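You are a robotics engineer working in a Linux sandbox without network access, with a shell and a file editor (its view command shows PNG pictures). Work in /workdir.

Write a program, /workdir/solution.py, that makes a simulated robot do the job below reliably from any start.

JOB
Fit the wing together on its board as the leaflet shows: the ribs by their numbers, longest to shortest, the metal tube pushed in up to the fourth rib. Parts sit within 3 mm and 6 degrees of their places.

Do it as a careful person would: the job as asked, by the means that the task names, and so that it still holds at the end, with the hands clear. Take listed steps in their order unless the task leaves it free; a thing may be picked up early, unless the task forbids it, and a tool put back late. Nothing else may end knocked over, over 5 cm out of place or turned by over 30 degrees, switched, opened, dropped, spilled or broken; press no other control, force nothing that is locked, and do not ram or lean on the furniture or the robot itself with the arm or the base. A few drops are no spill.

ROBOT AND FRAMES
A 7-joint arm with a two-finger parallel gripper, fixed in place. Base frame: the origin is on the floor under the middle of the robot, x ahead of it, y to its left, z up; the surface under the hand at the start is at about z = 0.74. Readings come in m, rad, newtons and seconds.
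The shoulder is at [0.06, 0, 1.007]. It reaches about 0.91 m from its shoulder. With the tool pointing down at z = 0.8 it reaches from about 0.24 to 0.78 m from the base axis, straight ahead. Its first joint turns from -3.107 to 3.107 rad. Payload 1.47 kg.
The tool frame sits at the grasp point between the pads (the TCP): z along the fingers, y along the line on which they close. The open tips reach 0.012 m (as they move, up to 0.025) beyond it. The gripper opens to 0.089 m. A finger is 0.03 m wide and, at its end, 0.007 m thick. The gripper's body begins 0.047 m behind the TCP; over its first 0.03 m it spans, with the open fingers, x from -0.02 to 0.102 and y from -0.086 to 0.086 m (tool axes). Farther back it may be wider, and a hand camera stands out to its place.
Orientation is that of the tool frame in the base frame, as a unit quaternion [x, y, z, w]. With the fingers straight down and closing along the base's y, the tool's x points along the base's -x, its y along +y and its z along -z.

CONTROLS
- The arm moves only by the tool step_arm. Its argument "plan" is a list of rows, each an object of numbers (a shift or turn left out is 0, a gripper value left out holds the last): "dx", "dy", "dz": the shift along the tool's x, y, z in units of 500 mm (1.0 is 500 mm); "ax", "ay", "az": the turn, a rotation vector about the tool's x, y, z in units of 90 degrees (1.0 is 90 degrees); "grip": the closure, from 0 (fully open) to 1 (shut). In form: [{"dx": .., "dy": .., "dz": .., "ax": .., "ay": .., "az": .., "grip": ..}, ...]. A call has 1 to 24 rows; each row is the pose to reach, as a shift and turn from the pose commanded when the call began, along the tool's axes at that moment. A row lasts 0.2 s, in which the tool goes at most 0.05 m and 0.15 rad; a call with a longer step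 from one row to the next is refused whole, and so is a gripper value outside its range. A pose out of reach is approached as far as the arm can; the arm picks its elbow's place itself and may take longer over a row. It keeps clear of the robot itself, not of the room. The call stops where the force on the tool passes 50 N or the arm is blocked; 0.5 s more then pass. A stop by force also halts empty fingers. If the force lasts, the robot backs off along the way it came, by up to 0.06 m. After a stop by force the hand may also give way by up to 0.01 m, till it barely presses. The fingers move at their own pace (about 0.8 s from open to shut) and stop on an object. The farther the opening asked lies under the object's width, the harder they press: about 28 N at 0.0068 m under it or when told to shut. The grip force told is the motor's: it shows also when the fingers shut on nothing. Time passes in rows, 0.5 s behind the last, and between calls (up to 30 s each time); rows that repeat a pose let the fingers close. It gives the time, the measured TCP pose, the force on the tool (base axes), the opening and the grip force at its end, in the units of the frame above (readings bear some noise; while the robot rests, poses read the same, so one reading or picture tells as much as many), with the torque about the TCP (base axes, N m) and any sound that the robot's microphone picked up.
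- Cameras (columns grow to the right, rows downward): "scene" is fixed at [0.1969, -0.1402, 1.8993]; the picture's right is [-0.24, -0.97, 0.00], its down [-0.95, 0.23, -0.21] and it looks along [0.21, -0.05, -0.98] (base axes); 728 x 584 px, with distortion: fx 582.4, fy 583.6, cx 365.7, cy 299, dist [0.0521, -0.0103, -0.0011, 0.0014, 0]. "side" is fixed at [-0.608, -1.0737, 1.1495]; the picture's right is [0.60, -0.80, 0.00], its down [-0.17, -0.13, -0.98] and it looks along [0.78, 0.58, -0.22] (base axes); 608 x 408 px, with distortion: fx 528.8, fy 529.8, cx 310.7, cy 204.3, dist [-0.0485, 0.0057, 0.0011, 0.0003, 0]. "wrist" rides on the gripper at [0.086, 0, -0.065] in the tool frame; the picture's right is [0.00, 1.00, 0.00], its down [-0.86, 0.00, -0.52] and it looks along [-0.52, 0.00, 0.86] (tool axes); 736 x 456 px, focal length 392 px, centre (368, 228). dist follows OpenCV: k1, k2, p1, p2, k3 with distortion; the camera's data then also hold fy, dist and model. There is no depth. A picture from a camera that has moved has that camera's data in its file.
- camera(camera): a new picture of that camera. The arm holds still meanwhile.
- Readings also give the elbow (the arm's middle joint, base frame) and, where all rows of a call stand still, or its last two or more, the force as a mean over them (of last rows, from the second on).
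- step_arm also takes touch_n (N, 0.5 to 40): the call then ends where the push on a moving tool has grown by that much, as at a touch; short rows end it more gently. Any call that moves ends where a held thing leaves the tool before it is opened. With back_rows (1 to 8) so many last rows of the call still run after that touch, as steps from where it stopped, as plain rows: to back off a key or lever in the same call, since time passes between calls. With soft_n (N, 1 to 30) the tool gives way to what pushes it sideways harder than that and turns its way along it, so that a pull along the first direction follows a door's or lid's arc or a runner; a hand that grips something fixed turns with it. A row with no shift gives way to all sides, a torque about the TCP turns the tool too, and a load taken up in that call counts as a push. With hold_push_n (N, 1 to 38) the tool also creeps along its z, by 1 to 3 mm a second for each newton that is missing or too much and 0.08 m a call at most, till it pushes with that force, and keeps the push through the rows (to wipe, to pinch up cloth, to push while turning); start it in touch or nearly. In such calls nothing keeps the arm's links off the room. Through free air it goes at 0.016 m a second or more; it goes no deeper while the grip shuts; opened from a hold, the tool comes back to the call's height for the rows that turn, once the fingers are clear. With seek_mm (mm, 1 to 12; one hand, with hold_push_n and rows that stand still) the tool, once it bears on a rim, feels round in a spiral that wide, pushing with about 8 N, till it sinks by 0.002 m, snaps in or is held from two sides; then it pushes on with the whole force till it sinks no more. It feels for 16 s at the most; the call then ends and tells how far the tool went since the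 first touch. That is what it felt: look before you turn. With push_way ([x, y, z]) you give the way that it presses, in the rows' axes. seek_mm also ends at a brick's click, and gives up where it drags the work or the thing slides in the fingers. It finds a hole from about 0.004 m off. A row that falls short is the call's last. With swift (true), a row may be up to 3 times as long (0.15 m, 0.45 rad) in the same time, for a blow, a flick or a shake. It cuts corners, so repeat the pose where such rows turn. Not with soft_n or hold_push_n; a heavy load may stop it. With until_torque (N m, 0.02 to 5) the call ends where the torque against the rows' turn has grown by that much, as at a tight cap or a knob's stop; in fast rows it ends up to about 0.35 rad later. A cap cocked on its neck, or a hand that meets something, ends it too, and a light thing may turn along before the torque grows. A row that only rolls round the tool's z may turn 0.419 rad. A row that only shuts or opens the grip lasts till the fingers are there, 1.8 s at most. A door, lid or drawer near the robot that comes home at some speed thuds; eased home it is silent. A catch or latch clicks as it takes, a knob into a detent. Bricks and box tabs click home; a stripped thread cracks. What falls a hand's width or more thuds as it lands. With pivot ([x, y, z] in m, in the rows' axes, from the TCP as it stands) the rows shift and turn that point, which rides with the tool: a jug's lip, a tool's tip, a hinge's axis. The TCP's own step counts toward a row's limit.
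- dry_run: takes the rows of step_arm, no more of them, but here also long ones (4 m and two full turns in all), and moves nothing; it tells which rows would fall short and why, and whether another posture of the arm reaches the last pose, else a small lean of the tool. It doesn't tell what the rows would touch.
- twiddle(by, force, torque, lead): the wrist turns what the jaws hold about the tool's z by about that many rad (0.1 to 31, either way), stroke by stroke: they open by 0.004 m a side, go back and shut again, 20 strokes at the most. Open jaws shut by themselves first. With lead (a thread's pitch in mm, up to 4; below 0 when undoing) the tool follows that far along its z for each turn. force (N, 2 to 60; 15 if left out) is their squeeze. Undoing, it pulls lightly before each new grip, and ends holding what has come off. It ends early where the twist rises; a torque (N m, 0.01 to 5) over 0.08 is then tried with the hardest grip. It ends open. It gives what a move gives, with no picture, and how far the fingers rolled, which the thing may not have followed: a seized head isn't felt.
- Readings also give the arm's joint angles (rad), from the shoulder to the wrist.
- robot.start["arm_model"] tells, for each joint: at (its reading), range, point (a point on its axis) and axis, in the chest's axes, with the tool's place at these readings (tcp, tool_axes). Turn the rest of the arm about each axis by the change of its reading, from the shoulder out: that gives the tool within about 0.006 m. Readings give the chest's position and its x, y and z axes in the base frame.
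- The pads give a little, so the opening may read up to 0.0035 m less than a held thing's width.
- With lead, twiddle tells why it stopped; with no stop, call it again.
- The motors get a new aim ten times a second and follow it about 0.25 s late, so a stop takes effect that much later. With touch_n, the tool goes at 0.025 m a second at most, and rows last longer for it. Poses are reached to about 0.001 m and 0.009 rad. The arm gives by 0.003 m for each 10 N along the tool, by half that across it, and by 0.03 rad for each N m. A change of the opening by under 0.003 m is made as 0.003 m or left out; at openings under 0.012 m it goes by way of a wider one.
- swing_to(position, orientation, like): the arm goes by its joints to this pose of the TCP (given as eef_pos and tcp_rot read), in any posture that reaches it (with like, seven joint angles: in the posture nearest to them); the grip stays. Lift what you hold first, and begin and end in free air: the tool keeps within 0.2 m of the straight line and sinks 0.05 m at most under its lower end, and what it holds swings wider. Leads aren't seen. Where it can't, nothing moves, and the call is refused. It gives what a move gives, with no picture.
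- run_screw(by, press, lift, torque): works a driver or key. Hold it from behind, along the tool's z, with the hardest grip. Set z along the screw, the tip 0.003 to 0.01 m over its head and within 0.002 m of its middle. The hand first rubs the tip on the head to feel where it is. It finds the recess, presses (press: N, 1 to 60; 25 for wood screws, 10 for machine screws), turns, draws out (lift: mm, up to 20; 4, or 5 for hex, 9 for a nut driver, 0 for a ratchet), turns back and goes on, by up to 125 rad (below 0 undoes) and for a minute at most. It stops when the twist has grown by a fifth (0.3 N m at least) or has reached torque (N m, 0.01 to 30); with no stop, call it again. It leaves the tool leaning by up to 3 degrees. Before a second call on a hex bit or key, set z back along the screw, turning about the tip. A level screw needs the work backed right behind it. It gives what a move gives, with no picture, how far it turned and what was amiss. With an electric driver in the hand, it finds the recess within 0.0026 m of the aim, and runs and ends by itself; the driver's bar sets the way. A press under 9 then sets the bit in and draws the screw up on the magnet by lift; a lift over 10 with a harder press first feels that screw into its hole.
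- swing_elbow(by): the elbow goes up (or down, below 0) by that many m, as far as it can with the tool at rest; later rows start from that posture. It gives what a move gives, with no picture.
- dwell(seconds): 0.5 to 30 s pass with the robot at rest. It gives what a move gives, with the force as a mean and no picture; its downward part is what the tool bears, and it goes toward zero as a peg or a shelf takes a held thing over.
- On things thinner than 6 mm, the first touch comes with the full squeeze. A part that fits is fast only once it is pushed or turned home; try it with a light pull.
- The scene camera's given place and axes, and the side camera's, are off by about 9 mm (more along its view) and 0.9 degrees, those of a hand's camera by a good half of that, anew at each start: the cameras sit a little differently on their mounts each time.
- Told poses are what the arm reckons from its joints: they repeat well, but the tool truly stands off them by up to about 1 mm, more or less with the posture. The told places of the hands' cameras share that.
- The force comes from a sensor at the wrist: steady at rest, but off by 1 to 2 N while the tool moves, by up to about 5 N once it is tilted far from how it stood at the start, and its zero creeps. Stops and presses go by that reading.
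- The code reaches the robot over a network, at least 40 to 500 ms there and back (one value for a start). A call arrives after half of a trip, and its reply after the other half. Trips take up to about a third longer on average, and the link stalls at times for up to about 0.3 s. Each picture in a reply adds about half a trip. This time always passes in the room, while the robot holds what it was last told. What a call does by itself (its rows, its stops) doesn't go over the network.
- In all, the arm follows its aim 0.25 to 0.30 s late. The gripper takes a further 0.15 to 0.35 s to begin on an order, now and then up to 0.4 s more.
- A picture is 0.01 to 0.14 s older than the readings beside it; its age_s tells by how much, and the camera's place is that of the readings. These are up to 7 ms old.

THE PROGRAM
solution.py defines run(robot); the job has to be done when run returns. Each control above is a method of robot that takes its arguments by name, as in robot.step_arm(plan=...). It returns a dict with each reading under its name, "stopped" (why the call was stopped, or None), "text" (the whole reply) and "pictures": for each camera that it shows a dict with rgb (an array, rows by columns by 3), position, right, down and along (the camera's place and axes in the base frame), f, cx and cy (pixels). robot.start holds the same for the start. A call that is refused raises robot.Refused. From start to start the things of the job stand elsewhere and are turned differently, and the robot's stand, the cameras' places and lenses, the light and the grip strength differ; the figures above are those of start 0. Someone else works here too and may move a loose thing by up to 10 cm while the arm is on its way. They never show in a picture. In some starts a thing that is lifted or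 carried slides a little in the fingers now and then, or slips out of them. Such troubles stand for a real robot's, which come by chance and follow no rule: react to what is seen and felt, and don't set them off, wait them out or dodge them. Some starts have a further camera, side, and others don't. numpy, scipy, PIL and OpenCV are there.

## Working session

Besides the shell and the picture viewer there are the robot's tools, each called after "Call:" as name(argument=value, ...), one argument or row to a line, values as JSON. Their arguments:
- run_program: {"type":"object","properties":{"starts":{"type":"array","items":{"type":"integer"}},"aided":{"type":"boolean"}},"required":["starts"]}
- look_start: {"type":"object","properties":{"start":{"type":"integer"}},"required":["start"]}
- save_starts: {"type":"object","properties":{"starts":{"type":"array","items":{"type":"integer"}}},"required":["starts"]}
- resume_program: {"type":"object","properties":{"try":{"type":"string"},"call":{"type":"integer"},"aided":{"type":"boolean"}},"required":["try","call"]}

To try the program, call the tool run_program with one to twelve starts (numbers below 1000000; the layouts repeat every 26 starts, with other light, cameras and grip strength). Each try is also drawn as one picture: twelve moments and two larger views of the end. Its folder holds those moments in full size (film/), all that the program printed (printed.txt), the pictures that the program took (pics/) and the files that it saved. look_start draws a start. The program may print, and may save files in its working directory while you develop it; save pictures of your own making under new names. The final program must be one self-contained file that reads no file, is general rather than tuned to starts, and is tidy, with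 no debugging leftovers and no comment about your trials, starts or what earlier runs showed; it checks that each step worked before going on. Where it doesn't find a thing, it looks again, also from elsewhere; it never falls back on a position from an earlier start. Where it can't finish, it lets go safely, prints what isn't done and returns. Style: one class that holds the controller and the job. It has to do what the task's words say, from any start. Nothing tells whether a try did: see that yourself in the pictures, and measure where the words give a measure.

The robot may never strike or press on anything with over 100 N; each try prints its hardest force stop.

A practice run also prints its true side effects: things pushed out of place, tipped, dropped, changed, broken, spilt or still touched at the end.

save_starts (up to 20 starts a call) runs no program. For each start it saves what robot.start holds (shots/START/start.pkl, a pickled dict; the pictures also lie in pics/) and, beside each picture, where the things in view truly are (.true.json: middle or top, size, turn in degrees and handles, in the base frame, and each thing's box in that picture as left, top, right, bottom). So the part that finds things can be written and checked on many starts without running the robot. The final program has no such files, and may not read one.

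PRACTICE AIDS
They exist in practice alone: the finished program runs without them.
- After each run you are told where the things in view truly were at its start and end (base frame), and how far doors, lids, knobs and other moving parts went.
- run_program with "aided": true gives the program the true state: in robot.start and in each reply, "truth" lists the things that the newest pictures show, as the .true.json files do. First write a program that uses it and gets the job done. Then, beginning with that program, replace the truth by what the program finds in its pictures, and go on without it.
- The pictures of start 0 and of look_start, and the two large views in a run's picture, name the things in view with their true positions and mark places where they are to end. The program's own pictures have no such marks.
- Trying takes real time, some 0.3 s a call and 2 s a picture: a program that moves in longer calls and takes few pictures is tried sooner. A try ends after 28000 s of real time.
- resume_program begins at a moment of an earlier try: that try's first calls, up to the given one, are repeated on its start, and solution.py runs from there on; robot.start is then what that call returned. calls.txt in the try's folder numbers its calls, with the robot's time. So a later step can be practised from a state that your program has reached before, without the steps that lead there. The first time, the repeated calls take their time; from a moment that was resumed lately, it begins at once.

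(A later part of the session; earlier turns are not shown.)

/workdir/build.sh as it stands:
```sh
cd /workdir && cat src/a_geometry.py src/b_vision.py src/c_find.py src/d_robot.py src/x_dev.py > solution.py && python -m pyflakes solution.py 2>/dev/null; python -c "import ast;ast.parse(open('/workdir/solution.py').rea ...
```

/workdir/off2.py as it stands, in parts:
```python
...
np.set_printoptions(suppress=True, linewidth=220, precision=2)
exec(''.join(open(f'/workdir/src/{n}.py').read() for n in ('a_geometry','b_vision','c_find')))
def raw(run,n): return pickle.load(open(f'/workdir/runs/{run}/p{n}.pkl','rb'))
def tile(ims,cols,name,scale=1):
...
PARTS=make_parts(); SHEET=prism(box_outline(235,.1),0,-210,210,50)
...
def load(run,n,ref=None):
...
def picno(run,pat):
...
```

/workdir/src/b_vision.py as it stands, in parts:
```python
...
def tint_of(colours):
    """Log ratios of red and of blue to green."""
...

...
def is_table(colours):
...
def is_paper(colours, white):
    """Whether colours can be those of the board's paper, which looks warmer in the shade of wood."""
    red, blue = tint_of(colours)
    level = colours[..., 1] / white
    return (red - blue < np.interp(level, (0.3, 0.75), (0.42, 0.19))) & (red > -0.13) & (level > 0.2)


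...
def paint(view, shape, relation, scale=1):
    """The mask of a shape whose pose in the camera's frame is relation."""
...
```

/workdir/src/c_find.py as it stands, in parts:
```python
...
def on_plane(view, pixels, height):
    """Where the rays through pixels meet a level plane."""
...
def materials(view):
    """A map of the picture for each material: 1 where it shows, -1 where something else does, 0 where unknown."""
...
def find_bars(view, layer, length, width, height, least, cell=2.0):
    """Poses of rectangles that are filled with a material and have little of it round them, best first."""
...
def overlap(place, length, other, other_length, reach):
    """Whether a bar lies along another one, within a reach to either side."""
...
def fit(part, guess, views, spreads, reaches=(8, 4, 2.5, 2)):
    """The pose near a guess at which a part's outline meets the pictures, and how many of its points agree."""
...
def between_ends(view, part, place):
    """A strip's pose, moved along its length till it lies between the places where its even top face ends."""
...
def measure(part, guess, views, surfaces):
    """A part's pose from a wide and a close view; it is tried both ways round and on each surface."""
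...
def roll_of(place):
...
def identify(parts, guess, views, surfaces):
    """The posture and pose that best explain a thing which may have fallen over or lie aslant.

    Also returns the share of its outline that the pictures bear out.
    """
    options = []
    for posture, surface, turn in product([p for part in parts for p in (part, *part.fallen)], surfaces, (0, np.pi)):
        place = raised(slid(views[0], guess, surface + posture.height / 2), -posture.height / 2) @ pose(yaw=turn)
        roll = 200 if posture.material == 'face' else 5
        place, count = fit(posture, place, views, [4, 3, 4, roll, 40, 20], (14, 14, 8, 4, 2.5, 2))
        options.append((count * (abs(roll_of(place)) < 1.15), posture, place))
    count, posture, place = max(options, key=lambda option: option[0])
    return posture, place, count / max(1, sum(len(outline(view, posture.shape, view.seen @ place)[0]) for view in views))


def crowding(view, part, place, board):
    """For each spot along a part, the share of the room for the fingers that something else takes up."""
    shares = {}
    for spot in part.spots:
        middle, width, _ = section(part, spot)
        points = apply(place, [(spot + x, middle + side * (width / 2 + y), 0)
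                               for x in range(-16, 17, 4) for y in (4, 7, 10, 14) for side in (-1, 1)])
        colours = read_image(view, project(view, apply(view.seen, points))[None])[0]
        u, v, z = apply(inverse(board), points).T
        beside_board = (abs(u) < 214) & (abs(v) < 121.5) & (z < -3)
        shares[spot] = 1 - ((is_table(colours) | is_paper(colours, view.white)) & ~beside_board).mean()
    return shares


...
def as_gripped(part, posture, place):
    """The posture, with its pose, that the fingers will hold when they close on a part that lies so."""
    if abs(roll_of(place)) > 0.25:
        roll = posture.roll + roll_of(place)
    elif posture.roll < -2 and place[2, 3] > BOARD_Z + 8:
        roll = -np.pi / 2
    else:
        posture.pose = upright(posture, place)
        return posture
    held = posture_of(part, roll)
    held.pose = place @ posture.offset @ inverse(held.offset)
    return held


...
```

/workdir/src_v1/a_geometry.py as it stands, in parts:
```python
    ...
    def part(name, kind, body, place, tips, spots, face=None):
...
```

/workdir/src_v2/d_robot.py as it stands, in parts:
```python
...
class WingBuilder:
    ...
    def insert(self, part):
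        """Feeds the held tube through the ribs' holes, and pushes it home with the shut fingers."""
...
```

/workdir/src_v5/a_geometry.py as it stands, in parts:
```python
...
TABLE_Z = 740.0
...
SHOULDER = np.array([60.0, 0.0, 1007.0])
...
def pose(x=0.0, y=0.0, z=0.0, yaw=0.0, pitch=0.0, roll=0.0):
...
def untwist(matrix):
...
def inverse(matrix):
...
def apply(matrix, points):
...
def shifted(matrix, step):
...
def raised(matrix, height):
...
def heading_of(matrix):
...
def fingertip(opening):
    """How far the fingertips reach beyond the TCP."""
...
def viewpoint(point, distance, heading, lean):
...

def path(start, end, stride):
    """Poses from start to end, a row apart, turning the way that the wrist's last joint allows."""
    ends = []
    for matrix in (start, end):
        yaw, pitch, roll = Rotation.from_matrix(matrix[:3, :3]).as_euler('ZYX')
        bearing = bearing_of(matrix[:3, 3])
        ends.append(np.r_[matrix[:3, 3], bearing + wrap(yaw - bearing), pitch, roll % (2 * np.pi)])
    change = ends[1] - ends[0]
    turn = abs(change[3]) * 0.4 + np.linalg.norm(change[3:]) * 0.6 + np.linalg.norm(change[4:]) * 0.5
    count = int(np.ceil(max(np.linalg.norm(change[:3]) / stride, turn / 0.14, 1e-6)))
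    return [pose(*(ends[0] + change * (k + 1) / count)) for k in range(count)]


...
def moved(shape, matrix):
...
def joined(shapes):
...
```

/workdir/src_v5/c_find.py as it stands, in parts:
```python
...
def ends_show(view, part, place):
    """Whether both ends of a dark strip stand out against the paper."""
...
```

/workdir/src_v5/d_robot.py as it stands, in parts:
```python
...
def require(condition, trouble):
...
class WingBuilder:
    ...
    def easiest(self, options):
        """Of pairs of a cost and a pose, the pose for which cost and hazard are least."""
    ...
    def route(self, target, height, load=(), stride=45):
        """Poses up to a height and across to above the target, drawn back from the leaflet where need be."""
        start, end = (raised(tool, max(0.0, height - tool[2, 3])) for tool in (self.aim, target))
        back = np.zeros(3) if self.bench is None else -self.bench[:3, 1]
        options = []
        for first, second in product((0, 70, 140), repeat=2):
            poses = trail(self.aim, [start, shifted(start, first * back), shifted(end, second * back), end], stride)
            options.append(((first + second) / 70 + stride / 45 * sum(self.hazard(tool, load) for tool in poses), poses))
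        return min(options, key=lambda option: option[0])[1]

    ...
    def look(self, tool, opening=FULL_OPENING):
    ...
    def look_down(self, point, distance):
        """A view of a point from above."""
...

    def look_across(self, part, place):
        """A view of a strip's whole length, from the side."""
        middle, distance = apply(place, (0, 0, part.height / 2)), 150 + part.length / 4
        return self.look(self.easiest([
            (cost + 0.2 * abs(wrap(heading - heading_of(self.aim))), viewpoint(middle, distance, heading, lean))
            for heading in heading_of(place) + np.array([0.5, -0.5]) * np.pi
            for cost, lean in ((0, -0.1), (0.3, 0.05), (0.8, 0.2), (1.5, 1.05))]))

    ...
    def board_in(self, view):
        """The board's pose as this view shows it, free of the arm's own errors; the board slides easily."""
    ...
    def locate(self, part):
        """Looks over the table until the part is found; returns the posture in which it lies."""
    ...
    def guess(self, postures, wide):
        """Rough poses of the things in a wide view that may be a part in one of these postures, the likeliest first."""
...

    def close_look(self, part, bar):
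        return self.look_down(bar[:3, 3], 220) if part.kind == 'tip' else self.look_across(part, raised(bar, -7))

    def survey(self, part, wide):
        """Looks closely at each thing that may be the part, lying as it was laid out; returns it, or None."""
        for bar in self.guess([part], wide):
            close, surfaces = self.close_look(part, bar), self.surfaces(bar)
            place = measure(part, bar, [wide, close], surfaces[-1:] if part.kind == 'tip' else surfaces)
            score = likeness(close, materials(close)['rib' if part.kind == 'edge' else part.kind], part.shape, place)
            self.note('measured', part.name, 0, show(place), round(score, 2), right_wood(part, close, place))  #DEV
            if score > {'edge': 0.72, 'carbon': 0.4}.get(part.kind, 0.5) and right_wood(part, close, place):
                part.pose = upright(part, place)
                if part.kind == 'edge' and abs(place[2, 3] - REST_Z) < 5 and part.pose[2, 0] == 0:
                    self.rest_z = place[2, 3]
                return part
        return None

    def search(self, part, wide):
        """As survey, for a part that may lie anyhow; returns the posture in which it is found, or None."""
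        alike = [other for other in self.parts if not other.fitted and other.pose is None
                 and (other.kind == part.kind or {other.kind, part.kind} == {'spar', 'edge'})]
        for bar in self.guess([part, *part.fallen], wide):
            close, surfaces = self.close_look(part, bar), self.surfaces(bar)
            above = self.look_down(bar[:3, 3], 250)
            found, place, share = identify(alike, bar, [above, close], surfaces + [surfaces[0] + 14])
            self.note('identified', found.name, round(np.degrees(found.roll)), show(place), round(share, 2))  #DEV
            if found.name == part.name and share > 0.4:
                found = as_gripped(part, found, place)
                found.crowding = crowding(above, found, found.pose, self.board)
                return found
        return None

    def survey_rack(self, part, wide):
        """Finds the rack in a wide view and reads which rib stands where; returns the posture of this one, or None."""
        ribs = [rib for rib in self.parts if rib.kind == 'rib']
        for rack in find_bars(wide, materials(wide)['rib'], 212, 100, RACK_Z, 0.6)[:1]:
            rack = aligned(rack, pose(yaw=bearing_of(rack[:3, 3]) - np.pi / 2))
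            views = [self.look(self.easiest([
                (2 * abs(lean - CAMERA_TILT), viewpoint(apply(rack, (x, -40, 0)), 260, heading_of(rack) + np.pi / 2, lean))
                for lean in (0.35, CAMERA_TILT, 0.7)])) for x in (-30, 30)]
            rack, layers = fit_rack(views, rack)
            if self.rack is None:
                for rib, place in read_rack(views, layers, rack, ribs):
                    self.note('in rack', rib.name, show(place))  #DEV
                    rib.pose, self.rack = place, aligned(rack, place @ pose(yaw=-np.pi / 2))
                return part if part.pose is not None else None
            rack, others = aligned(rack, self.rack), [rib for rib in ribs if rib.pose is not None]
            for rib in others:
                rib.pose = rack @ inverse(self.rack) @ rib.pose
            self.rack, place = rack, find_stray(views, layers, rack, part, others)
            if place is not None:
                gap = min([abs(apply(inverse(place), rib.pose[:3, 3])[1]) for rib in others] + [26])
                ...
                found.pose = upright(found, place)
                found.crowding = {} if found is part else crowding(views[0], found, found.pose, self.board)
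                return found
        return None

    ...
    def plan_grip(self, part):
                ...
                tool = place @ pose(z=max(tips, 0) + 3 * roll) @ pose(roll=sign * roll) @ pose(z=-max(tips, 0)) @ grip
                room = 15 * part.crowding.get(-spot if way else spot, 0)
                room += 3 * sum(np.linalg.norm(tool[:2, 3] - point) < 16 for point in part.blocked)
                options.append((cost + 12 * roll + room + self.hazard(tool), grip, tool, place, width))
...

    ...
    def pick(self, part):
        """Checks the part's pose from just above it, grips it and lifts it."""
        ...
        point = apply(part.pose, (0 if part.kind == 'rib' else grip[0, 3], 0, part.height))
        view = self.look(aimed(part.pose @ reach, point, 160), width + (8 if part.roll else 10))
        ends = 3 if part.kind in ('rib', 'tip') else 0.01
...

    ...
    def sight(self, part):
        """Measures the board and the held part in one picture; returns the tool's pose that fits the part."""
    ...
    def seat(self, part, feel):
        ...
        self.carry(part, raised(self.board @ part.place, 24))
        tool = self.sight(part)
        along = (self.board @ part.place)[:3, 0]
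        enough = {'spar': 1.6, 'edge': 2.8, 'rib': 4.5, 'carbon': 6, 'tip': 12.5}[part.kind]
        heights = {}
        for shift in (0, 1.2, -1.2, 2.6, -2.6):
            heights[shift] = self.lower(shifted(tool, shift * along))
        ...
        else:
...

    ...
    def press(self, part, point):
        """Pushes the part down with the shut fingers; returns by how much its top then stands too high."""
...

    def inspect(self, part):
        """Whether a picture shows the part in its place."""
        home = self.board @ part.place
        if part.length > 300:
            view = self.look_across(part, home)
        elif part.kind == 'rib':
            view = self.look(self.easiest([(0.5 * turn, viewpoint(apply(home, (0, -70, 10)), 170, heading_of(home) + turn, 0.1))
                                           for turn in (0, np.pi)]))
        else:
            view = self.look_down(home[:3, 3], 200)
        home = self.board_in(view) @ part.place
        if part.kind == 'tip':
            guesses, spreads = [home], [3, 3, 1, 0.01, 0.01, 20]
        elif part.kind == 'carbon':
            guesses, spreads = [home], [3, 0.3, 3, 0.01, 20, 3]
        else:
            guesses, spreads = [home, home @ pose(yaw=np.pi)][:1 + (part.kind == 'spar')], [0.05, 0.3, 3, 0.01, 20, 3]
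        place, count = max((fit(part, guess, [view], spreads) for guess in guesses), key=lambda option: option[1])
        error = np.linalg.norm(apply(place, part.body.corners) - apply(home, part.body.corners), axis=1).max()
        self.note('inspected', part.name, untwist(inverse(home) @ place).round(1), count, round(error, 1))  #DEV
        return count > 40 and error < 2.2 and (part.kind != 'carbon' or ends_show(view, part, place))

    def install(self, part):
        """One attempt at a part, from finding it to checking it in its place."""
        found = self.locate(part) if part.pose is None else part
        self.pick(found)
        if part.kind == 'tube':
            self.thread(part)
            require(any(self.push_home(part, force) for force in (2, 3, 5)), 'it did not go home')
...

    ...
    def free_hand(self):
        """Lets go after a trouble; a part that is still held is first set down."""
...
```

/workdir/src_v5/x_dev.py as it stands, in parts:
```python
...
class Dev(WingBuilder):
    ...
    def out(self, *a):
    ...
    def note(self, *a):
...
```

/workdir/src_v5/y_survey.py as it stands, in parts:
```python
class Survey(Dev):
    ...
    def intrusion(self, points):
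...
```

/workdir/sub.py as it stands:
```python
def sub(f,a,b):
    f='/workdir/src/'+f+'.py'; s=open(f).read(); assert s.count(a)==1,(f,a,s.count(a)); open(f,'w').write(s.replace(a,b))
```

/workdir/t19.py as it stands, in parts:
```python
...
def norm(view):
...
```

View /workdir/v/a.png

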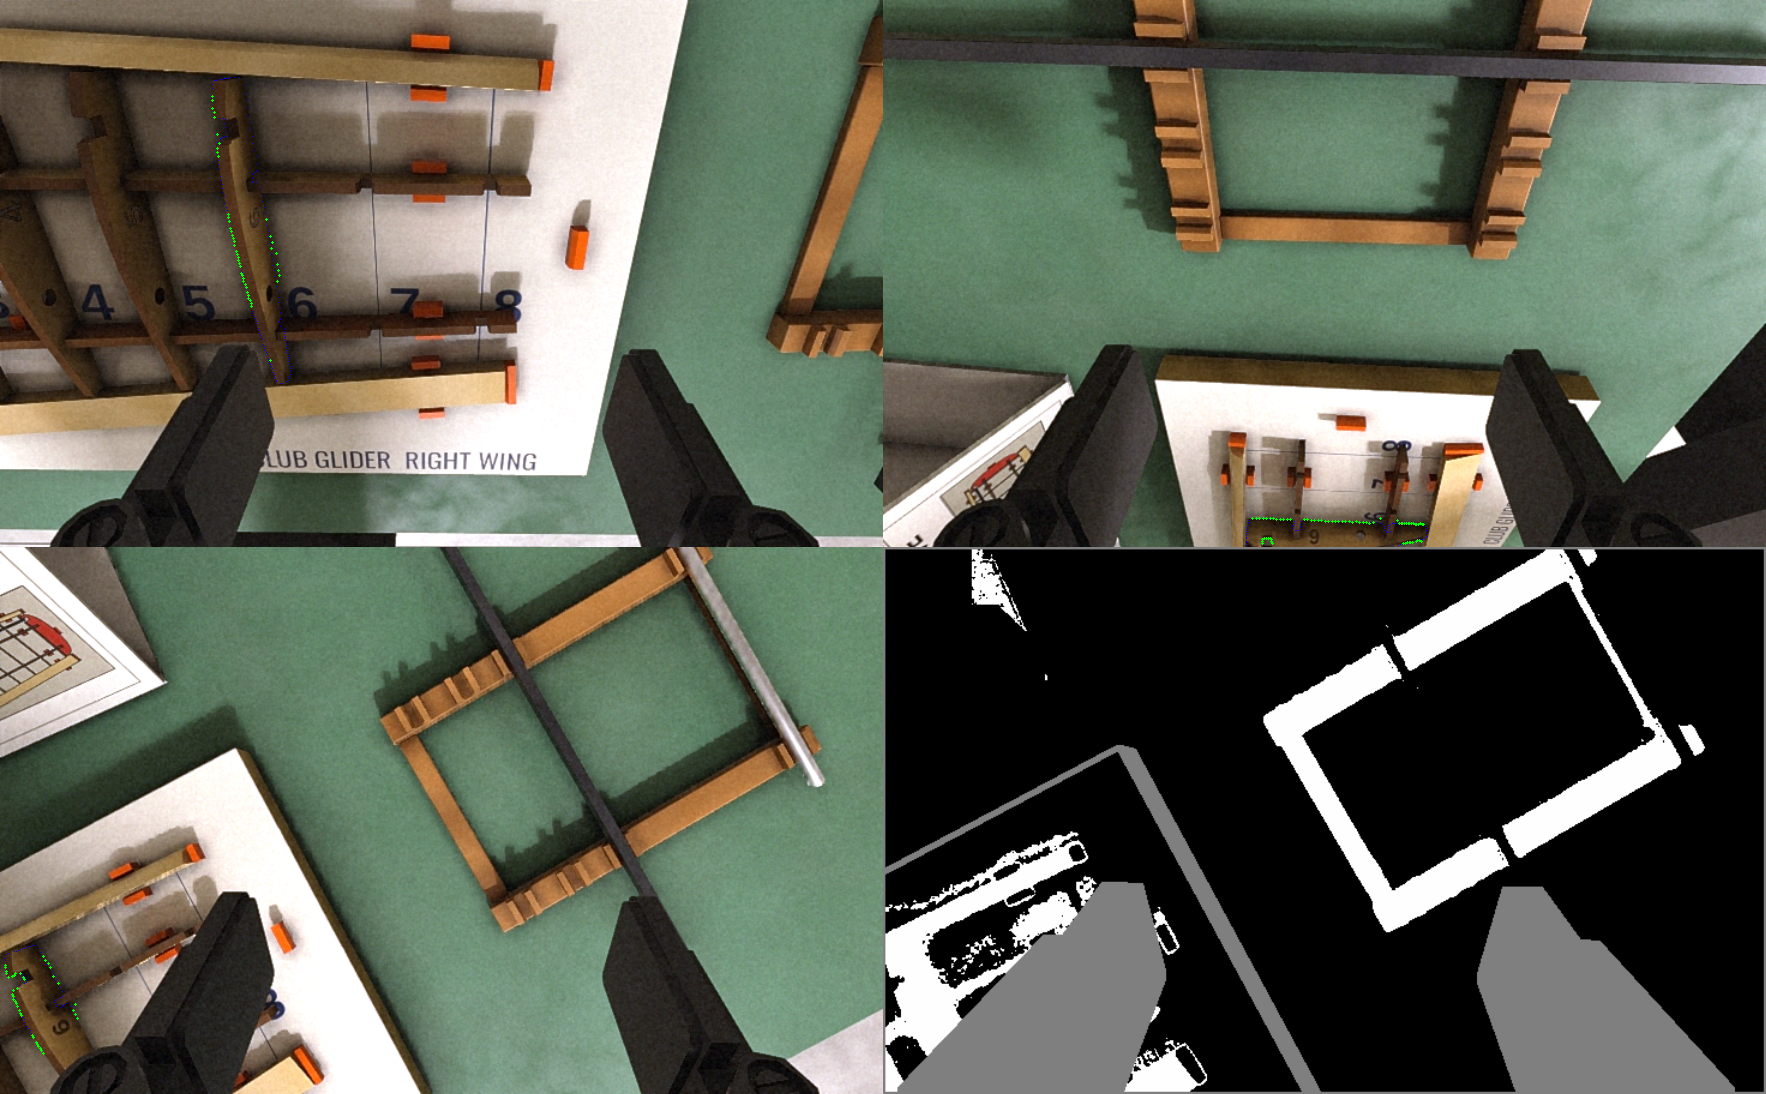

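```bash
cd /workdir && cat > t34.py <<'EOF'
from off2 import *
import re
runs=[os.path.basename(r) for r in sorted(glob.glob('runs/0*_start*')) if r[5:8] in ('017','020','025')]
H={k:np.zeros((60,80)) for k in ('paper','rib','spar','edge')}
L=[]
for run in runs:
    for i in (1,3,5,7):
        n=picno(run,f'inspected rib {i+1}')
        if not n: continue
        v=load(run,n[-1]); L.append((run,n[-1],4+i))
        M={}
        for k,p in enumerate(PARTS[:5+i]):
            M[p.kind]=M.get(p.kind,0)|paint(v,p.shape,v.seen@v.B@p.place)
        jig=paint(v,JIG,v.seen@v.B)
        allm=cv2.dilate(M['rib']|M['spar']|M['edge']|jig,np.ones((7,7),np.uint8))
        er=lambda m,k=5: cv2.erode(m,np.ones((k,k),np.uint8))>0
        c=cv2.blur(v.image,(2,2)); r,b=tint_of(c); w=r-b; l=c[...,1]/v.white
        for k,m in (('paper',er(v.board,9)&(allm==0)),('rib',er(M['rib'])&(M['edge']==0)),('spar',er(M['spar'])&((M['rib']|M['edge']|jig)==0)),('edge',er(M['edge'])&((M['rib']|jig)==0))):
            m=m&v.free
            H[k]+=np.histogram2d(l[m],w[m],(60,80),((0,1.2),(-0.1,1.5)))[0]
pickle.dump(L,open('rib_pics.pkl','wb'))
for lo in range(2,54,4):
    s=f'level {lo*.02:.2f}-{lo*.02+.08:.2f}'
    for k,qs in (('paper',(50,95,99,99.8)),('rib',(.5,2,10,50)),('spar',(.5,2,10,50)),('edge',(.5,2,10,50))):
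        h=H[k][lo:lo+4].sum(0); c=np.cumsum(h)/max(h.sum(),1)
        s+=f' | {k} {100*h.sum()/H[k].sum():4.1f}% '+' '.join(f'{-0.1+0.02*np.searchsorted(c,q/100):.2f}' for q in qs)
    print(s)
EOF
python t34.py
```

```text
level 0.04-0.12 | paper  0.1% 0.36 0.72 0.96 1.20 | rib  1.8% 0.36 0.50 0.64 0.86 | spar  8.5% 0.36 0.52 0.68 0.92 | edge  0.2% 0.30 0.42 0.60 0.84
level 0.12-0.20 | paper  0.6% 0.34 0.48 0.78 0.94 | rib  7.9% 0.46 0.56 0.68 0.80 | spar 28.5% 0.48 0.58 0.70 0.96 | edge  2.4% 0.44 0.52 0.62 0.76
level 0.20-0.28 | paper  1.6% 0.32 0.40 0.46 0.70 | rib 15.4% 0.44 0.58 0.66 0.78 | spar 30.3% 0.44 0.56 0.64 0.76 | edge  6.4% 0.38 0.50 0.60 0.68
level 0.28-0.36 | paper  3.0% 0.28 0.36 0.40 0.46 | rib 25.4% 0.46 0.58 0.64 0.76 | spar 20.9% 0.50 0.58 0.62 0.70 | edge  3.9% 0.24 0.40 0.58 0.68
level 0.36-0.44 | paper  3.7% 0.22 0.34 0.40 0.46 | rib 26.6% 0.44 0.56 0.60 0.70 | spar  8.6% 0.46 0.56 0.60 0.68 | edge  3.0% 0.22 0.32 0.52 0.64
level 0.44-0.52 | paper  3.8% 0.18 0.28 0.34 0.42 | rib 15.0% 0.28 0.52 0.60 0.66 | spar  2.5% 0.38 0.56 0.62 0.66 | edge  8.7% 0.40 0.46 0.52 0.60
level 0.52-0.60 | paper  5.0% 0.14 0.22 0.28 0.32 | rib  5.6% 0.12 0.34 0.56 0.64 | spar  0.5% 0.24 0.54 0.62 0.66 | edge  7.9% 0.36 0.42 0.48 0.54
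level 0.60-0.68 | paper  7.2% 0.12 0.18 0.22 0.26 | rib  1.8% 0.04 0.08 0.52 0.62 | spar  0.1% 0.12 0.30 0.62 0.68 | edge 17.6% 0.32 0.38 0.44 0.50
level 0.68-0.76 | paper 10.1% 0.10 0.14 0.18 0.22 | rib  0.4% 0.02 0.04 0.06 0.66 | spar  0.0% 0.06 0.12 0.34 0.66 | edge 13.9% 0.28 0.34 0.40 0.46
level 0.76-0.84 | paper 12.8% 0.06 0.12 0.16 0.20 | rib  0.1% -0.04 0.00 0.04 0.08 | spar  0.0% -0.02 -0.02 0.12 0.46 | edge  9.1% 0.22 0.24 0.30 0.38
level 0.84-0.92 | paper 19.6% 0.02 0.08 0.12 0.16 | rib  0.0% -0.06 -0.02 0.02 0.08 | spar  0.0% -0.08 -0.08 -0.06 0.36 | edge 15.2% 0.20 0.22 0.24 0.32
level 0.92-1.00 | paper 20.2% 0.00 0.06 0.10 0.16 | rib  0.0% -0.08 -0.08 -0.06 0.04 | spar  0.0% -0.06 -0.06 -0.06 0.32 | edge  7.6% 0.20 0.22 0.24 0.30
level 1.00-1.08 | paper  9.2% 0.00 0.08 0.12 0.16 | rib  0.0% -0.10 -0.10 -0.08 0.04 | spar  0.0% 1.50 1.50 1.50 1.50 | edge  2.3% 0.10 0.20 0.24 0.34
```

```bash
cd /workdir && cat > t35.py <<'EOF'
from off2 import *
import off2
L=pickle.load(open('rib_pics.pkl','rb'))[::2]+[('025_start33',85,9)]
runs=sorted({r for r,_,_ in L})[::2]
for i in range(4):
    L+=[(r,picno(r,'inspected '+PARTS[i].name)[0],i) for r in runs]
def new(colours, white):
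    red, blue = tint_of(colours); level = colours[..., 1] / white
    return (red - blue < np.interp(level, (0.35, 0.85), (0.5, 0.19))) & (red > -0.13) & (level > 0.13)
old=off2.is_paper; R={}
for run,n,i in L:
    v=load(run,n); P=PARTS[i]; home=v.B@P.place
    for name,f in (('old',old),('new',new)):
        off2.is_paper=f
        p,c=fit(P,home,[v],[0.05,0.3,3,0.01,20,3])
        R.setdefault((min(i,4),name),[]).append((c,np.linalg.norm(apply(p,P.body.corners)-apply(home,P.body.corners),axis=1).max()))
for k,a in R.items():
    a=np.array(a); print(k,len(a),np.sort(a[:,0])[:6],np.median(a[:,0]),np.sort(a[:,1])[-4:],np.median(a[:,1]).round(2))
EOF
python t35.py
```

```text
(4, 'old') 68 [37. 37. 76. 76. 81. 82.] 113.0 [1.53 1.61 1.79 1.79] 0.8
(4, 'new') 68 [ 67.  67.  73.  84. 100. 102.] 119.0 [1.52 1.53 1.62 1.72] 0.75
(0, 'old') 17 [238. 270. 270. 274. 285. 291.] 301.0 [0.83 0.89 1.15 1.25] 0.55
(0, 'new') 17 [191. 195. 214. 244. 264. 277.] 283.0 [0.84 0.86 1.12 1.26] 0.55
(1, 'old') 17 [260. 264. 266. 267. 272. 275.] 277.0 [1.08 1.13 1.13 1.22] 0.79
(1, 'new') 17 [211. 212. 226. 262. 262. 262.] 267.0 [1.09 1.11 1.14 1.19] 0.73
(2, 'old') 17 [220. 224. 252. 256. 256. 256.] 257.0 [0.79 0.92 1.39 6.13] 0.6
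(2, 'new') 17 [242. 253. 254. 256. 256. 256.] 258.0 [0.79 0.88 1.39 6.12] 0.61
(3, 'old') 17 [124. 202. 210. 219. 220. 221.] 229.0 [0.56 0.57 0.64 0.65] 0.4
(3, 'new') 17 [125. 203. 211. 217. 219. 221.] 228.0 [0.6  0.62 0.62 0.64] 0.4
```

```bash
cd /workdir && cat > t36.py <<'EOF'
import glob,re,os,collections,numpy as np
for r in sorted(glob.glob('runs/0*_start*')):
    if r[5:8] not in ('012','017','020','025'): continue
    cur=None; out=[]; last=None
    for l in open(r+'/log.txt'):
        if '=====' in l: cur=l.split('=====')[1].strip()
        if '] in hand' in l:
            v=[float(x) for x in re.search(r'hand \[([^\]]*)\]',l).group(1).split()]; c=int(re.search(r'\] (\d+)',l.split('hand')[1]).group(1))
            if abs(v[0])>1.2 or (c<40 and cur[:3] in('rib','tip')): out.append(f'{cur}:{v[0]:.1f}/{c}')
        if 'left the tool' in l: out.append(f'SLIP {cur}')
    if out: print(r[5:],'; '.join(out)[:200])
EOF
python t36.py
```

```text
012_start5 SLIP main spar
012_start8 rib 1:1.6/75
017_start18 rib 4:1.6/62
017_start22 SLIP trailing edge
017_start23 tip block:-1.5/78
017_start51 rib 2:0.2/39; rib 4:0.2/34; rib 5:-0.2/32; rib 7:-0.1/39
020_start59 SLIP tip block
020_start62 rib 5:1.8/9
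020_start75 tip block:-1.4/73
025_start31 SLIP rib 7
025_start33 SLIP rib 4
025_start35 SLIP rib 3; rib 3:-1.2/58; SLIP rib 6; rib 6:-0.3/11; SLIP carbon spar
```

```bash
cd /workdir && python -c "
from off2 import *
ims=[]
for s in (25,40,51,77):
    d=pickle.load(open(f'shots/{s}/start.pkl','rb'))
    for k,p in d['pictures'].items():
        a=np.array(p['rgb']); print(s,k,a.shape,a.mean().round(1),a.max(),a.std().round(1))
        if s in (25,40): ims.append(cv2.resize(a,(600,400)))
tile(ims,3,'a')
print([l for l in d['text'].split('\n')][:3])
"; ls shots | wc -l; ls runs | grep -E 'start(25|40)$'
```

```text
25 scene (584, 728, 3) 6.2 12 1.3
25 wrist (456, 736, 3) 6.5 17 2.1
25 side (408, 608, 3) 7.8 13 1.1
40 scene (584, 728, 3) 5.2 45 0.9
40 wrist (456, 736, 3) 6.2 11 1.0
40 side (408, 608, 3) 6.9 11 0.9
51 scene (584, 728, 3) 136.7 255 52.4
51 wrist (456, 736, 3) 112.4 239 47.7
51 side (408, 608, 3) 131.9 255 52.3
77 scene (584, 728, 3) 138.5 255 52.8
77 wrist (456, 736, 3) 106.8 249 45.0
77 side (408, 608, 3) 130.0 255 58.8
['time_s: 0.0', 'eef_pos: [0.1001, 0.3773, 1.0128]', 'tcp_rot: [-0.001, 1.0, 0.0, 0.001]']
45
006_start25
```

View /workdir/v/a.png

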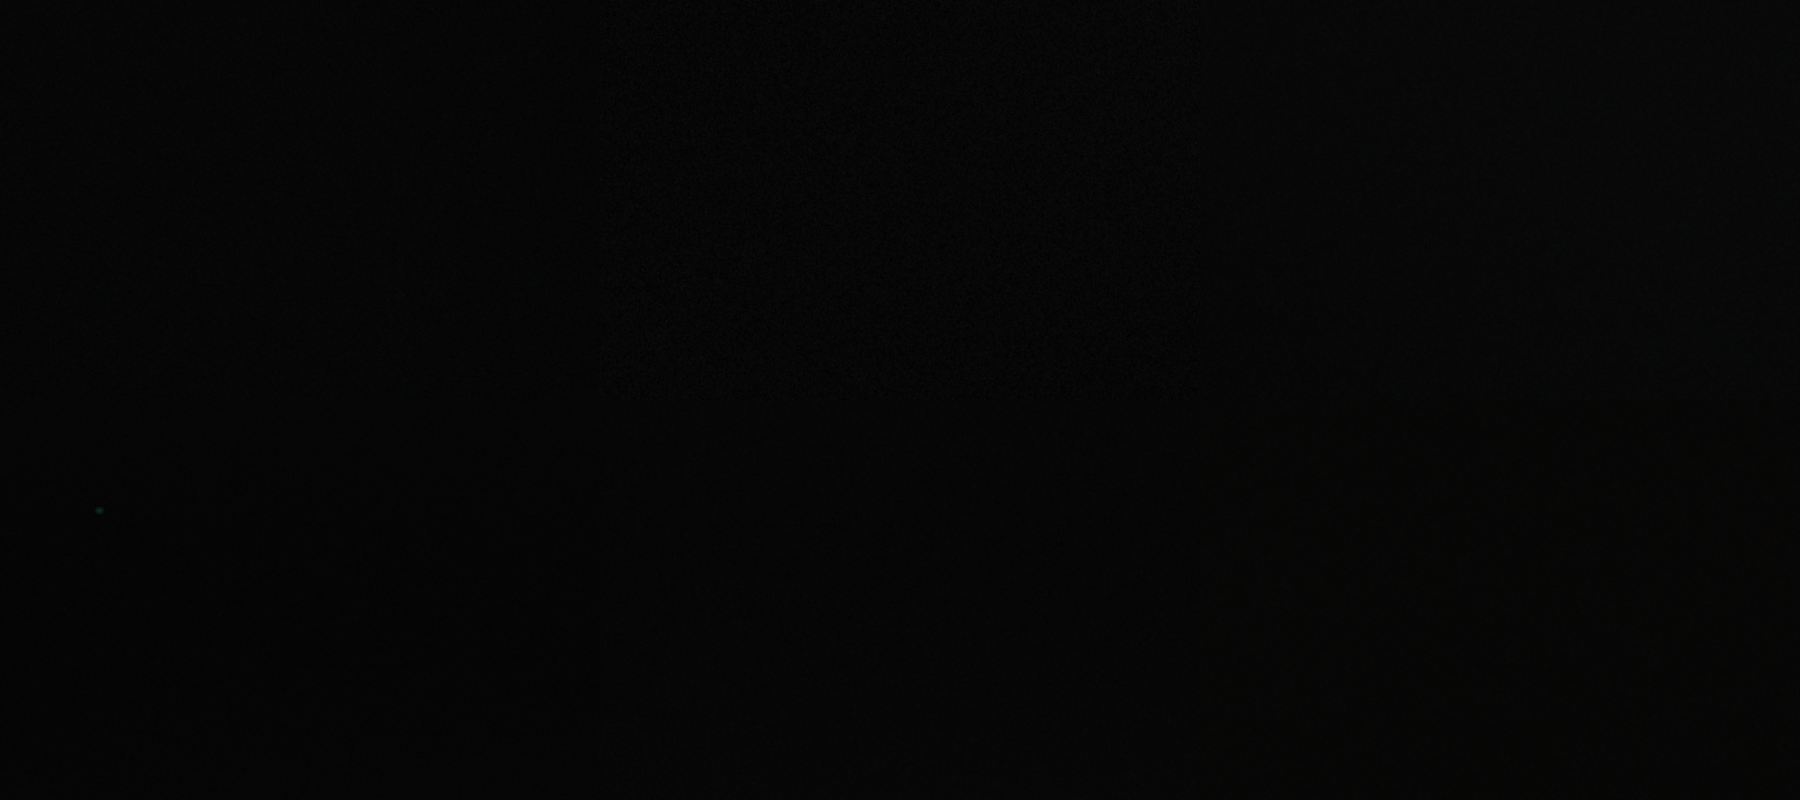

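```bash
cd /workdir && ls runs/006_start25 | head -30; ls runs/006_start25/pics | head -5; cat runs/006_start25/printed.txt | head; python -c "
from off2 import *
ims=[]
for s in (25,40):
    d=pickle.load(open(f'shots/{s}/start.pkl','rb'))
    for k,p in d['pictures'].items():
        a=cv2.GaussianBlur(np.array(p['rgb']).astype(np.float32),(0,0),2.5); a-=cv2.GaussianBlur(a,(0,0),40)
        ims.append(cv2.resize(np.clip(128+a*120,0,255).astype(np.uint8),(600,400)))
tile(ims,3,'a')
for f in sorted(glob.glob('runs/006_start25/pics/*.png'))[:30]: print(f[-16:],cv2.imread(f).mean().round(1),end='; ')
"
```

```text
calls.txt
film
film.png
pics
printed.txt
solution.py
000_scene.json
000_scene.png
000_side.json
000_side.png
000_wrist.json
0 [np.float64(4.898935092486651), np.float64(6.162766100908224)] 2.8
1 [np.float64(5.292825729405035), np.float64(6.164410218776657)] 13.6
2 [np.float64(6.481584112001017), np.float64(6.164246355813137)] 32.3
3 [np.float64(5.869235475464023), np.float64(6.171337937176978)] 59.1
time_s: 63.2
eef_pos: [0.2997, 0.2001, 0.9998]
tcp_rot: [1.0, 0.0, 0.002, 0.002]
ft_force: [-0.1, 0.0, 0.4]
moment: [-0.01, 0.0, 0.01]
opening: 0.0889
cs/000_scene.png 6.2; ics/000_side.png 7.8; cs/000_wrist.png 6.5; cs/001_wrist.png 4.9; cs/002_scene.png 6.2; cs/004_wrist.png 5.3; cs/005_scene.png 6.2; cs/008_wrist.png 6.5; cs/009_scene.png 6.2; cs/012_wrist.png 5.9; cs/013_scene.png 6.2; cs/017_wrist.png 4.5; cs/018_scene.png 6.2; 
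```

View /workdir/v/a.png

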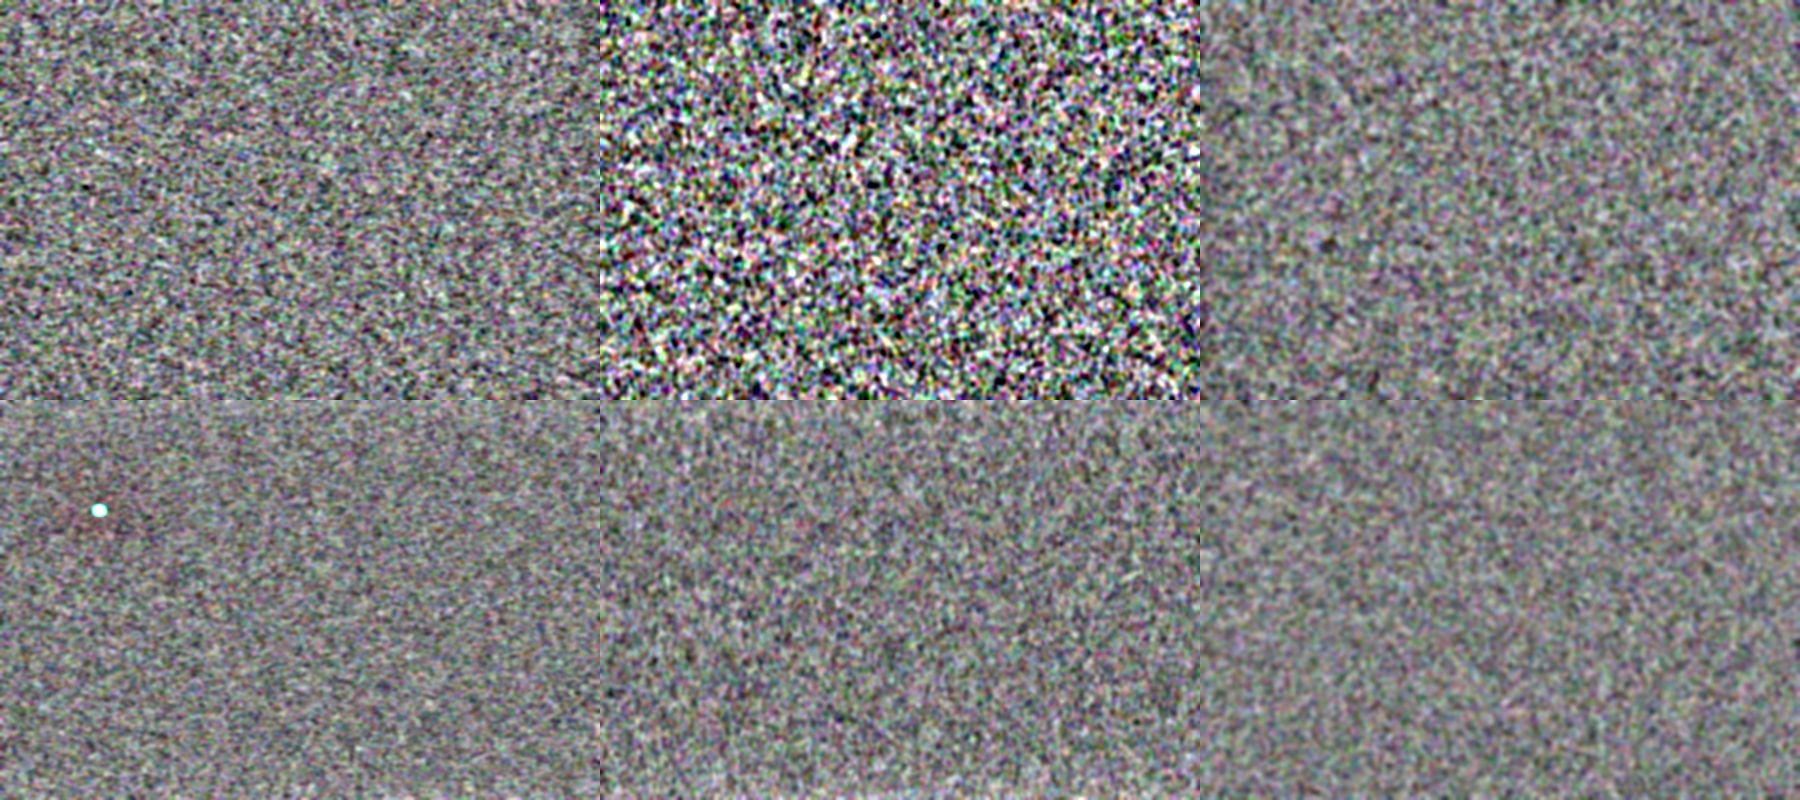

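```bash
cd /workdir && python - <<'EOF'
from sub import sub
sub('b_vision', "np.interp(level, (0.3, 0.75), (0.42, 0.19))) & (red > -0.13) & (level > 0.2)", "np.interp(level, (0.35, 0.85), (0.47, 0.19))) & (red > -0.13) & (level > 0.16)")
sub('c_find', "roll = 200 if posture.material == 'face' else 5", "roll = 200 if posture.material in ('face', 'tip') else 5")
sub('c_find', '''def crowding(view, part, place, board):''', '''def crowding(view, part, place):''')
sub('c_find', '''        u, v, z = apply(inverse(board), points).T
        beside_board = (abs(u) < 214) & (abs(v) < 121.5) & (z < -3)
        shares[spot] = 1 - ((is_table(colours) | is_paper(colours, view.white)) & ~beside_board).mean()
''', '''        shares[spot] = 1 - (is_table(colours) | is_paper(colours, view.white)).mean()
''')
sub('c_find', "    if abs(roll_of(place)) > 0.25:", "    if abs(roll_of(place)) > 0.25 and part.kind != 'tip':")
sub('a_geometry', '''def path(start, end, stride):''', '''def intrusion(tool, width, points):
    """How deep the deepest of some points lies in the room that the fingers need round a part of this width."""
    x, y, z = apply(inverse(tool), points).T
    return np.min([17 - abs(x), abs(y) - width / 2, width / 2 + 12 - abs(y), fingertip(width) - z], 0).max(initial=0)


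def path(start, end, stride):''')
sub('d_robot', "crowding(above, found, found.pose, self.board)", "crowding(above, found, found.pose)")
sub('d_robot', "crowding(views[0], found, found.pose, self.board)", "crowding(views[0], found, found.pose)")
sub('d_robot', '''    def close_look(self, part, bar):
        return self.look_down(bar[:3, 3], 220) if part.kind == 'tip' else self.look_across(part, raised(bar, -7))

''', '')
sub('d_robot', '''            close, surfaces = self.close_look(part, bar), self.surfaces(bar)
            place = measure(part, bar, [wide, close], surfaces[-1:] if part.kind == 'tip' else surfaces)
''', '''            if part.kind == 'tip':
                close, surfaces = self.look_down(bar[:3, 3], 220), self.surfaces(bar)[-1:]
            else:
                close, surfaces = self.look_across(part, raised(bar, -7)), self.surfaces(bar)
            place = measure(part, bar, [wide, close], surfaces)
''')
sub('d_robot', '''        for bar in self.guess([part, *part.fallen], wide):
            close, surfaces = self.close_look(part, bar), self.surfaces(bar)
''', '''        bars, home = self.guess([part, *part.fallen], wide), raised(self.board @ part.place, part.height / 2)
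        if np.linalg.norm(on_plane(wide, wide.centre[None], TABLE_Z)[0, :2] - home[:2, 3]) < 5:
            bars.insert(sum(overlap(bar, part.length, home, part.length, 30) for bar in bars[:1]), home)
        for bar in bars:
            close, surfaces = self.look_across(part, raised(bar, -7)), self.surfaces(bar)
''')
sub('d_robot', '''                found = as_gripped(part, found, place)
''', '''                found = as_gripped(part, found, between_ends(close, found, place) if part.kind == 'carbon' else place)
''')
sub('d_robot', '''        options = []
        for spot, turn, lean in product(part.spots, (0, np.pi), leans):''', '''        work = joined([self.sheet, self.jig] + [moved(other.body, other.place) for other in self.parts if other.fitted])
        work = apply(self.board, work.samples[:, 0])
        work = work[(abs(apply(inverse(part.pose), work)) < [part.length / 2 + 25, part.width / 2 + 20, 60]).all(1)]
        options = []
        for spot, turn, lean in product(part.spots, (0, np.pi), leans):''')
sub('d_robot', '''                room = 15 * part.crowding.get(-spot if way else spot, 0)
''', '''                room = 15 * part.crowding.get(-spot if way else spot, 0) + intrusion(tool, width, work)
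''')
sub('d_robot', "width + (8 if part.roll else 10))", "width + (5.5 if part.blocked else 9))")
sub('d_robot', '''        tool = self.sight(part)
        along = (self.board @ part.place)[:3, 0]
''', '''        along = (self.board @ part.place)[:3, 0]
        tool = shifted(self.sight(part), 0.4 * (part.kind == 'tip') * self.board[:3, 0])
''')
sub('d_robot', "for shift in (0, 1.2, -1.2, 2.6, -2.6):", "for shift in (0, 0.7, -0.7, 0.01, 1.4, -1.4, 2.6, -2.6):")
sub('d_robot', '''    def inspect(self, part):
        """Whether a picture shows the part in its place."""
        home = self.board @ part.place
        if part.length > 300:
            view = self.look_across(part, home)
        elif part.kind == 'rib':
            view = self.look(self.easiest([(0.5 * turn, viewpoint(apply(home, (0, -70, 10)), 170, heading_of(home) + turn, 0.1))
                                           for turn in (0, np.pi)]))
        else:
            view = self.look_down(home[:3, 3], 200)
        home = self.board_in(view) @ part.place
        if part.kind == 'tip':
            guesses, spreads = [home], [3, 3, 1, 0.01, 0.01, 20]
        elif part.kind == 'carbon':
            guesses, spreads = [home], [3, 0.3, 3, 0.01, 20, 3]
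        else:
            guesses, spreads = [home, home @ pose(yaw=np.pi)][:1 + (part.kind == 'spar')], [0.05, 0.3, 3, 0.01, 20, 3]
        place, count = max((fit(part, guess, [view], spreads) for guess in guesses), key=lambda option: option[1])
        error = np.linalg.norm(apply(place, part.body.corners) - apply(home, part.body.corners), axis=1).max()
        self.note('inspected', part.name, untwist(inverse(home) @ place).round(1), count, round(error, 1))  #DEV
        return count > 40 and error < 2.2 and (part.kind != 'carbon' or ends_show(view, part, place))
''', '''    def shows_home(self, part, farther):
        """Whether a picture shows the part in its place."""
        home = self.board @ part.place
        if part.length > 300:
            view = self.look_across(part, home, farther)
        elif part.kind == 'rib':
            point = apply(home, (0, -70 - farther, 10))
            view = self.look(self.easiest([(0.5 * turn, viewpoint(point, 170 + farther, heading_of(home) + turn, 0.1))
                                           for turn in (0, np.pi)]))
        else:
            view = self.look_down(home[:3, 3], 200 + farther)
        home = self.board_in(view) @ part.place
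        guesses = [home, home @ pose(yaw=np.pi)] if part.kind == 'spar' else [home]
        spreads = [3, 3, 1, 0.01, 0.01, 20] if part.kind == 'tip' else [0.05, 0.3, 3, 0.01, 20, 3]
        place, count = max((fit(part, guess, [view], spreads) for guess in guesses), key=lambda option: option[1])
        if part.kind == 'carbon':
            place = between_ends(view, part, home)
        error = np.linalg.norm(apply(place, part.body.corners) - apply(home, part.body.corners), axis=1).max()
        self.note('inspected', part.name, untwist(inverse(home) @ place).round(1), count, round(error, 1))  #DEV
        return count > 40 and error < 2.3

    def inspect(self, part):
        """Whether the part is in its place; a picture that says no gets a second opinion."""
        return any(self.shows_home(part, farther) for farther in (0, 40))
''')
sub('d_robot', '''    def look_across(self, part, place):
        """A view of a strip's whole length, from the side."""
        middle, distance = apply(place, (0, 0, part.height / 2)), 150 + part.length / 4
''', '''    def look_across(self, part, place, farther=0):
        """A view of a part's whole length, from the side."""
        middle, distance = apply(place, (0, 0, part.height / 2)), 150 + part.length / 4 + farther
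''')
sub('d_robot', '''        if part.kind == 'tip':
            self.press(part, (8, -3, part.height))
        require(self.inspect(part), 'it does not sit in its place')
''', '''        points = {'tip': [(8, -3)], 'carbon': [(-88, 0), (88, 0)]}.get(part.kind, [])
        heights = [self.press(part, (*point, part.height)) for point in points]
        part.last_seen = (self.board @ part.place)[:2, 3]
        require(all(abs(height) < 2.3 for height in heights) and self.inspect(part), 'it does not sit in its place')
''')
sub('d_robot', '''        found = self.locate(part) if part.pose is None else part
        self.pick(found)
''', '''        found = self.locate(part) if part.pose is None else part
        part.last_seen = found.pose[:2, 3]
        self.pick(found)
''')
EOF
grep -n "last_seen" src/d_robot.py
```

```text
232:        if part.last_seen is None:
235:            points.insert(0, np.r_[part.last_seen, TABLE_Z])
581:        part.last_seen = found.pose[:2, 3]
595:        part.last_seen = (self.board @ part.place)[:2, 3]
619:                part.last_seen = self.aim[:2, 3]
628:                part.fitted, part.last_seen = False, (self.board @ part.place)[:2, 3]
```

```bash
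cd /workdir && python - <<'EOF'
from sub import sub
sub('d_robot', '''        part.last_seen = (self.board @ part.place)[:2, 3]
        require(all(abs''', '''        require(all(abs''')
sub('d_robot', '''        self.pick(found)
''', '''        self.pick(found)
        part.last_seen = (self.board @ part.place)[:2, 3]
''')
sub('d_robot', '''                part.last_seen = self.aim[:2, 3]
                self.free_hand()''', '''                if self.held is not None or part.last_seen is None:
                    part.last_seen = self.aim[:2, 3]
                self.free_hand()''')
sub('d_robot', '''[0, :2] - home[:2, 3]) < 5:
            bars.insert(sum(overlap(bar, part.length, home, part.length, 30) for bar in bars[:1]), home)
''', '''[0, :2] - home[:2, 3]) < 30:
            bars.append(home)
''')
sub('d_robot', "if found.name == part.name and share > 0.4:", "if found.name == part.name and share > 0.35 and place[2, 3] > TABLE_Z - 5:")
sub('d_robot', "            if max(scores) > 0.4:\n", "            if max(scores) > 0.4 and np.linalg.norm((bar[:3, 3] - SHOULDER)[:2]) < 880:\n")
sub('d_robot', "part.kind in ('edge', 'carbon', 'tip') and not", "part.kind in ('edge', 'tip') and not")
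EOF
sed -i 's/share > 0.35 and/share > 0.4 and/' src/d_robot.py
cat > t37.py <<'EOF'
from off2 import *
T=PARTS[13]
for n in picno('025_start30','identified tip'):
    wide,close,above=[load('025_start30',k) for k in (n-2,n-1,n)]; home=wide.B@T.place
    bars=find_bars(wide,materials(wide)['tip'],104,24,756,0.35)
    f,p,sh=identify([T],bars[0],[above,close],[760,774]); print(untwist(inverse(home)@p).round(1),round(sh,2))
EOF
python t37.py; sh build.sh; cat sub.py
```

```text
[  0.7  -0.5   7.7 681.7 -12.3 -37.1] 0.65
[   1.   -20.7   20.  -852.7  -34.1  -57.1] 0.7
[   0.9  -21.    20.3 -861.   -36.   -58.3] 0.7
[   1.1  -21.    19.2 -849.5  -41.   -60. ] 0.7
[   1.   -20.9   20.3 -856.8  -32.9  -57. ] 0.7
def sub(f,a,b):
    f='/workdir/src/'+f+'.py'; s=open(f).read(); assert s.count(a)==1,(f,a,s.count(a)); open(f,'w').write(s.replace(a,b))
```

```bash
cd /workdir && python - <<'EOF'
from sub import sub
sub('c_find', '''    if abs(roll_of(place)) > 0.25 and part.kind != 'tip':
''', '''    if abs(roll_of(place)) > 0.25 and part.kind == 'tip':
        posture.pose = place
        return posture
    if abs(roll_of(place)) > 0.25:
''')
EOF
sh build.sh; cat >> solution.py <<'EOF'
LIMIT = 12
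DROPS = lambda rng: [['leading edge', 'trailing edge', 'main spar', 'rear spar'][rng.integers(4)], f'rib {rng.integers(1, 9)}', ['carbon spar', 'tip block', 'tube'][rng.integers(3)]]
EOF
```

```text
(no output)
```

```bash
cd /workdir && sh build.sh; cat >> solution.py <<'EOF'
LIMIT = 12
DROPS = lambda rng: ['leading edge', 'trailing edge', 'main spar', 'rear spar', '', '', ''][rng.integers(7):][:1] + [f'rib {rng.integers(1, 9)}', ['carbon spar', 'tip block', 'tube'][rng.integers(3)]]
EOF
python -c "import ast;ast.parse(open('solution.py').read())"
```

```text
(no output)
```

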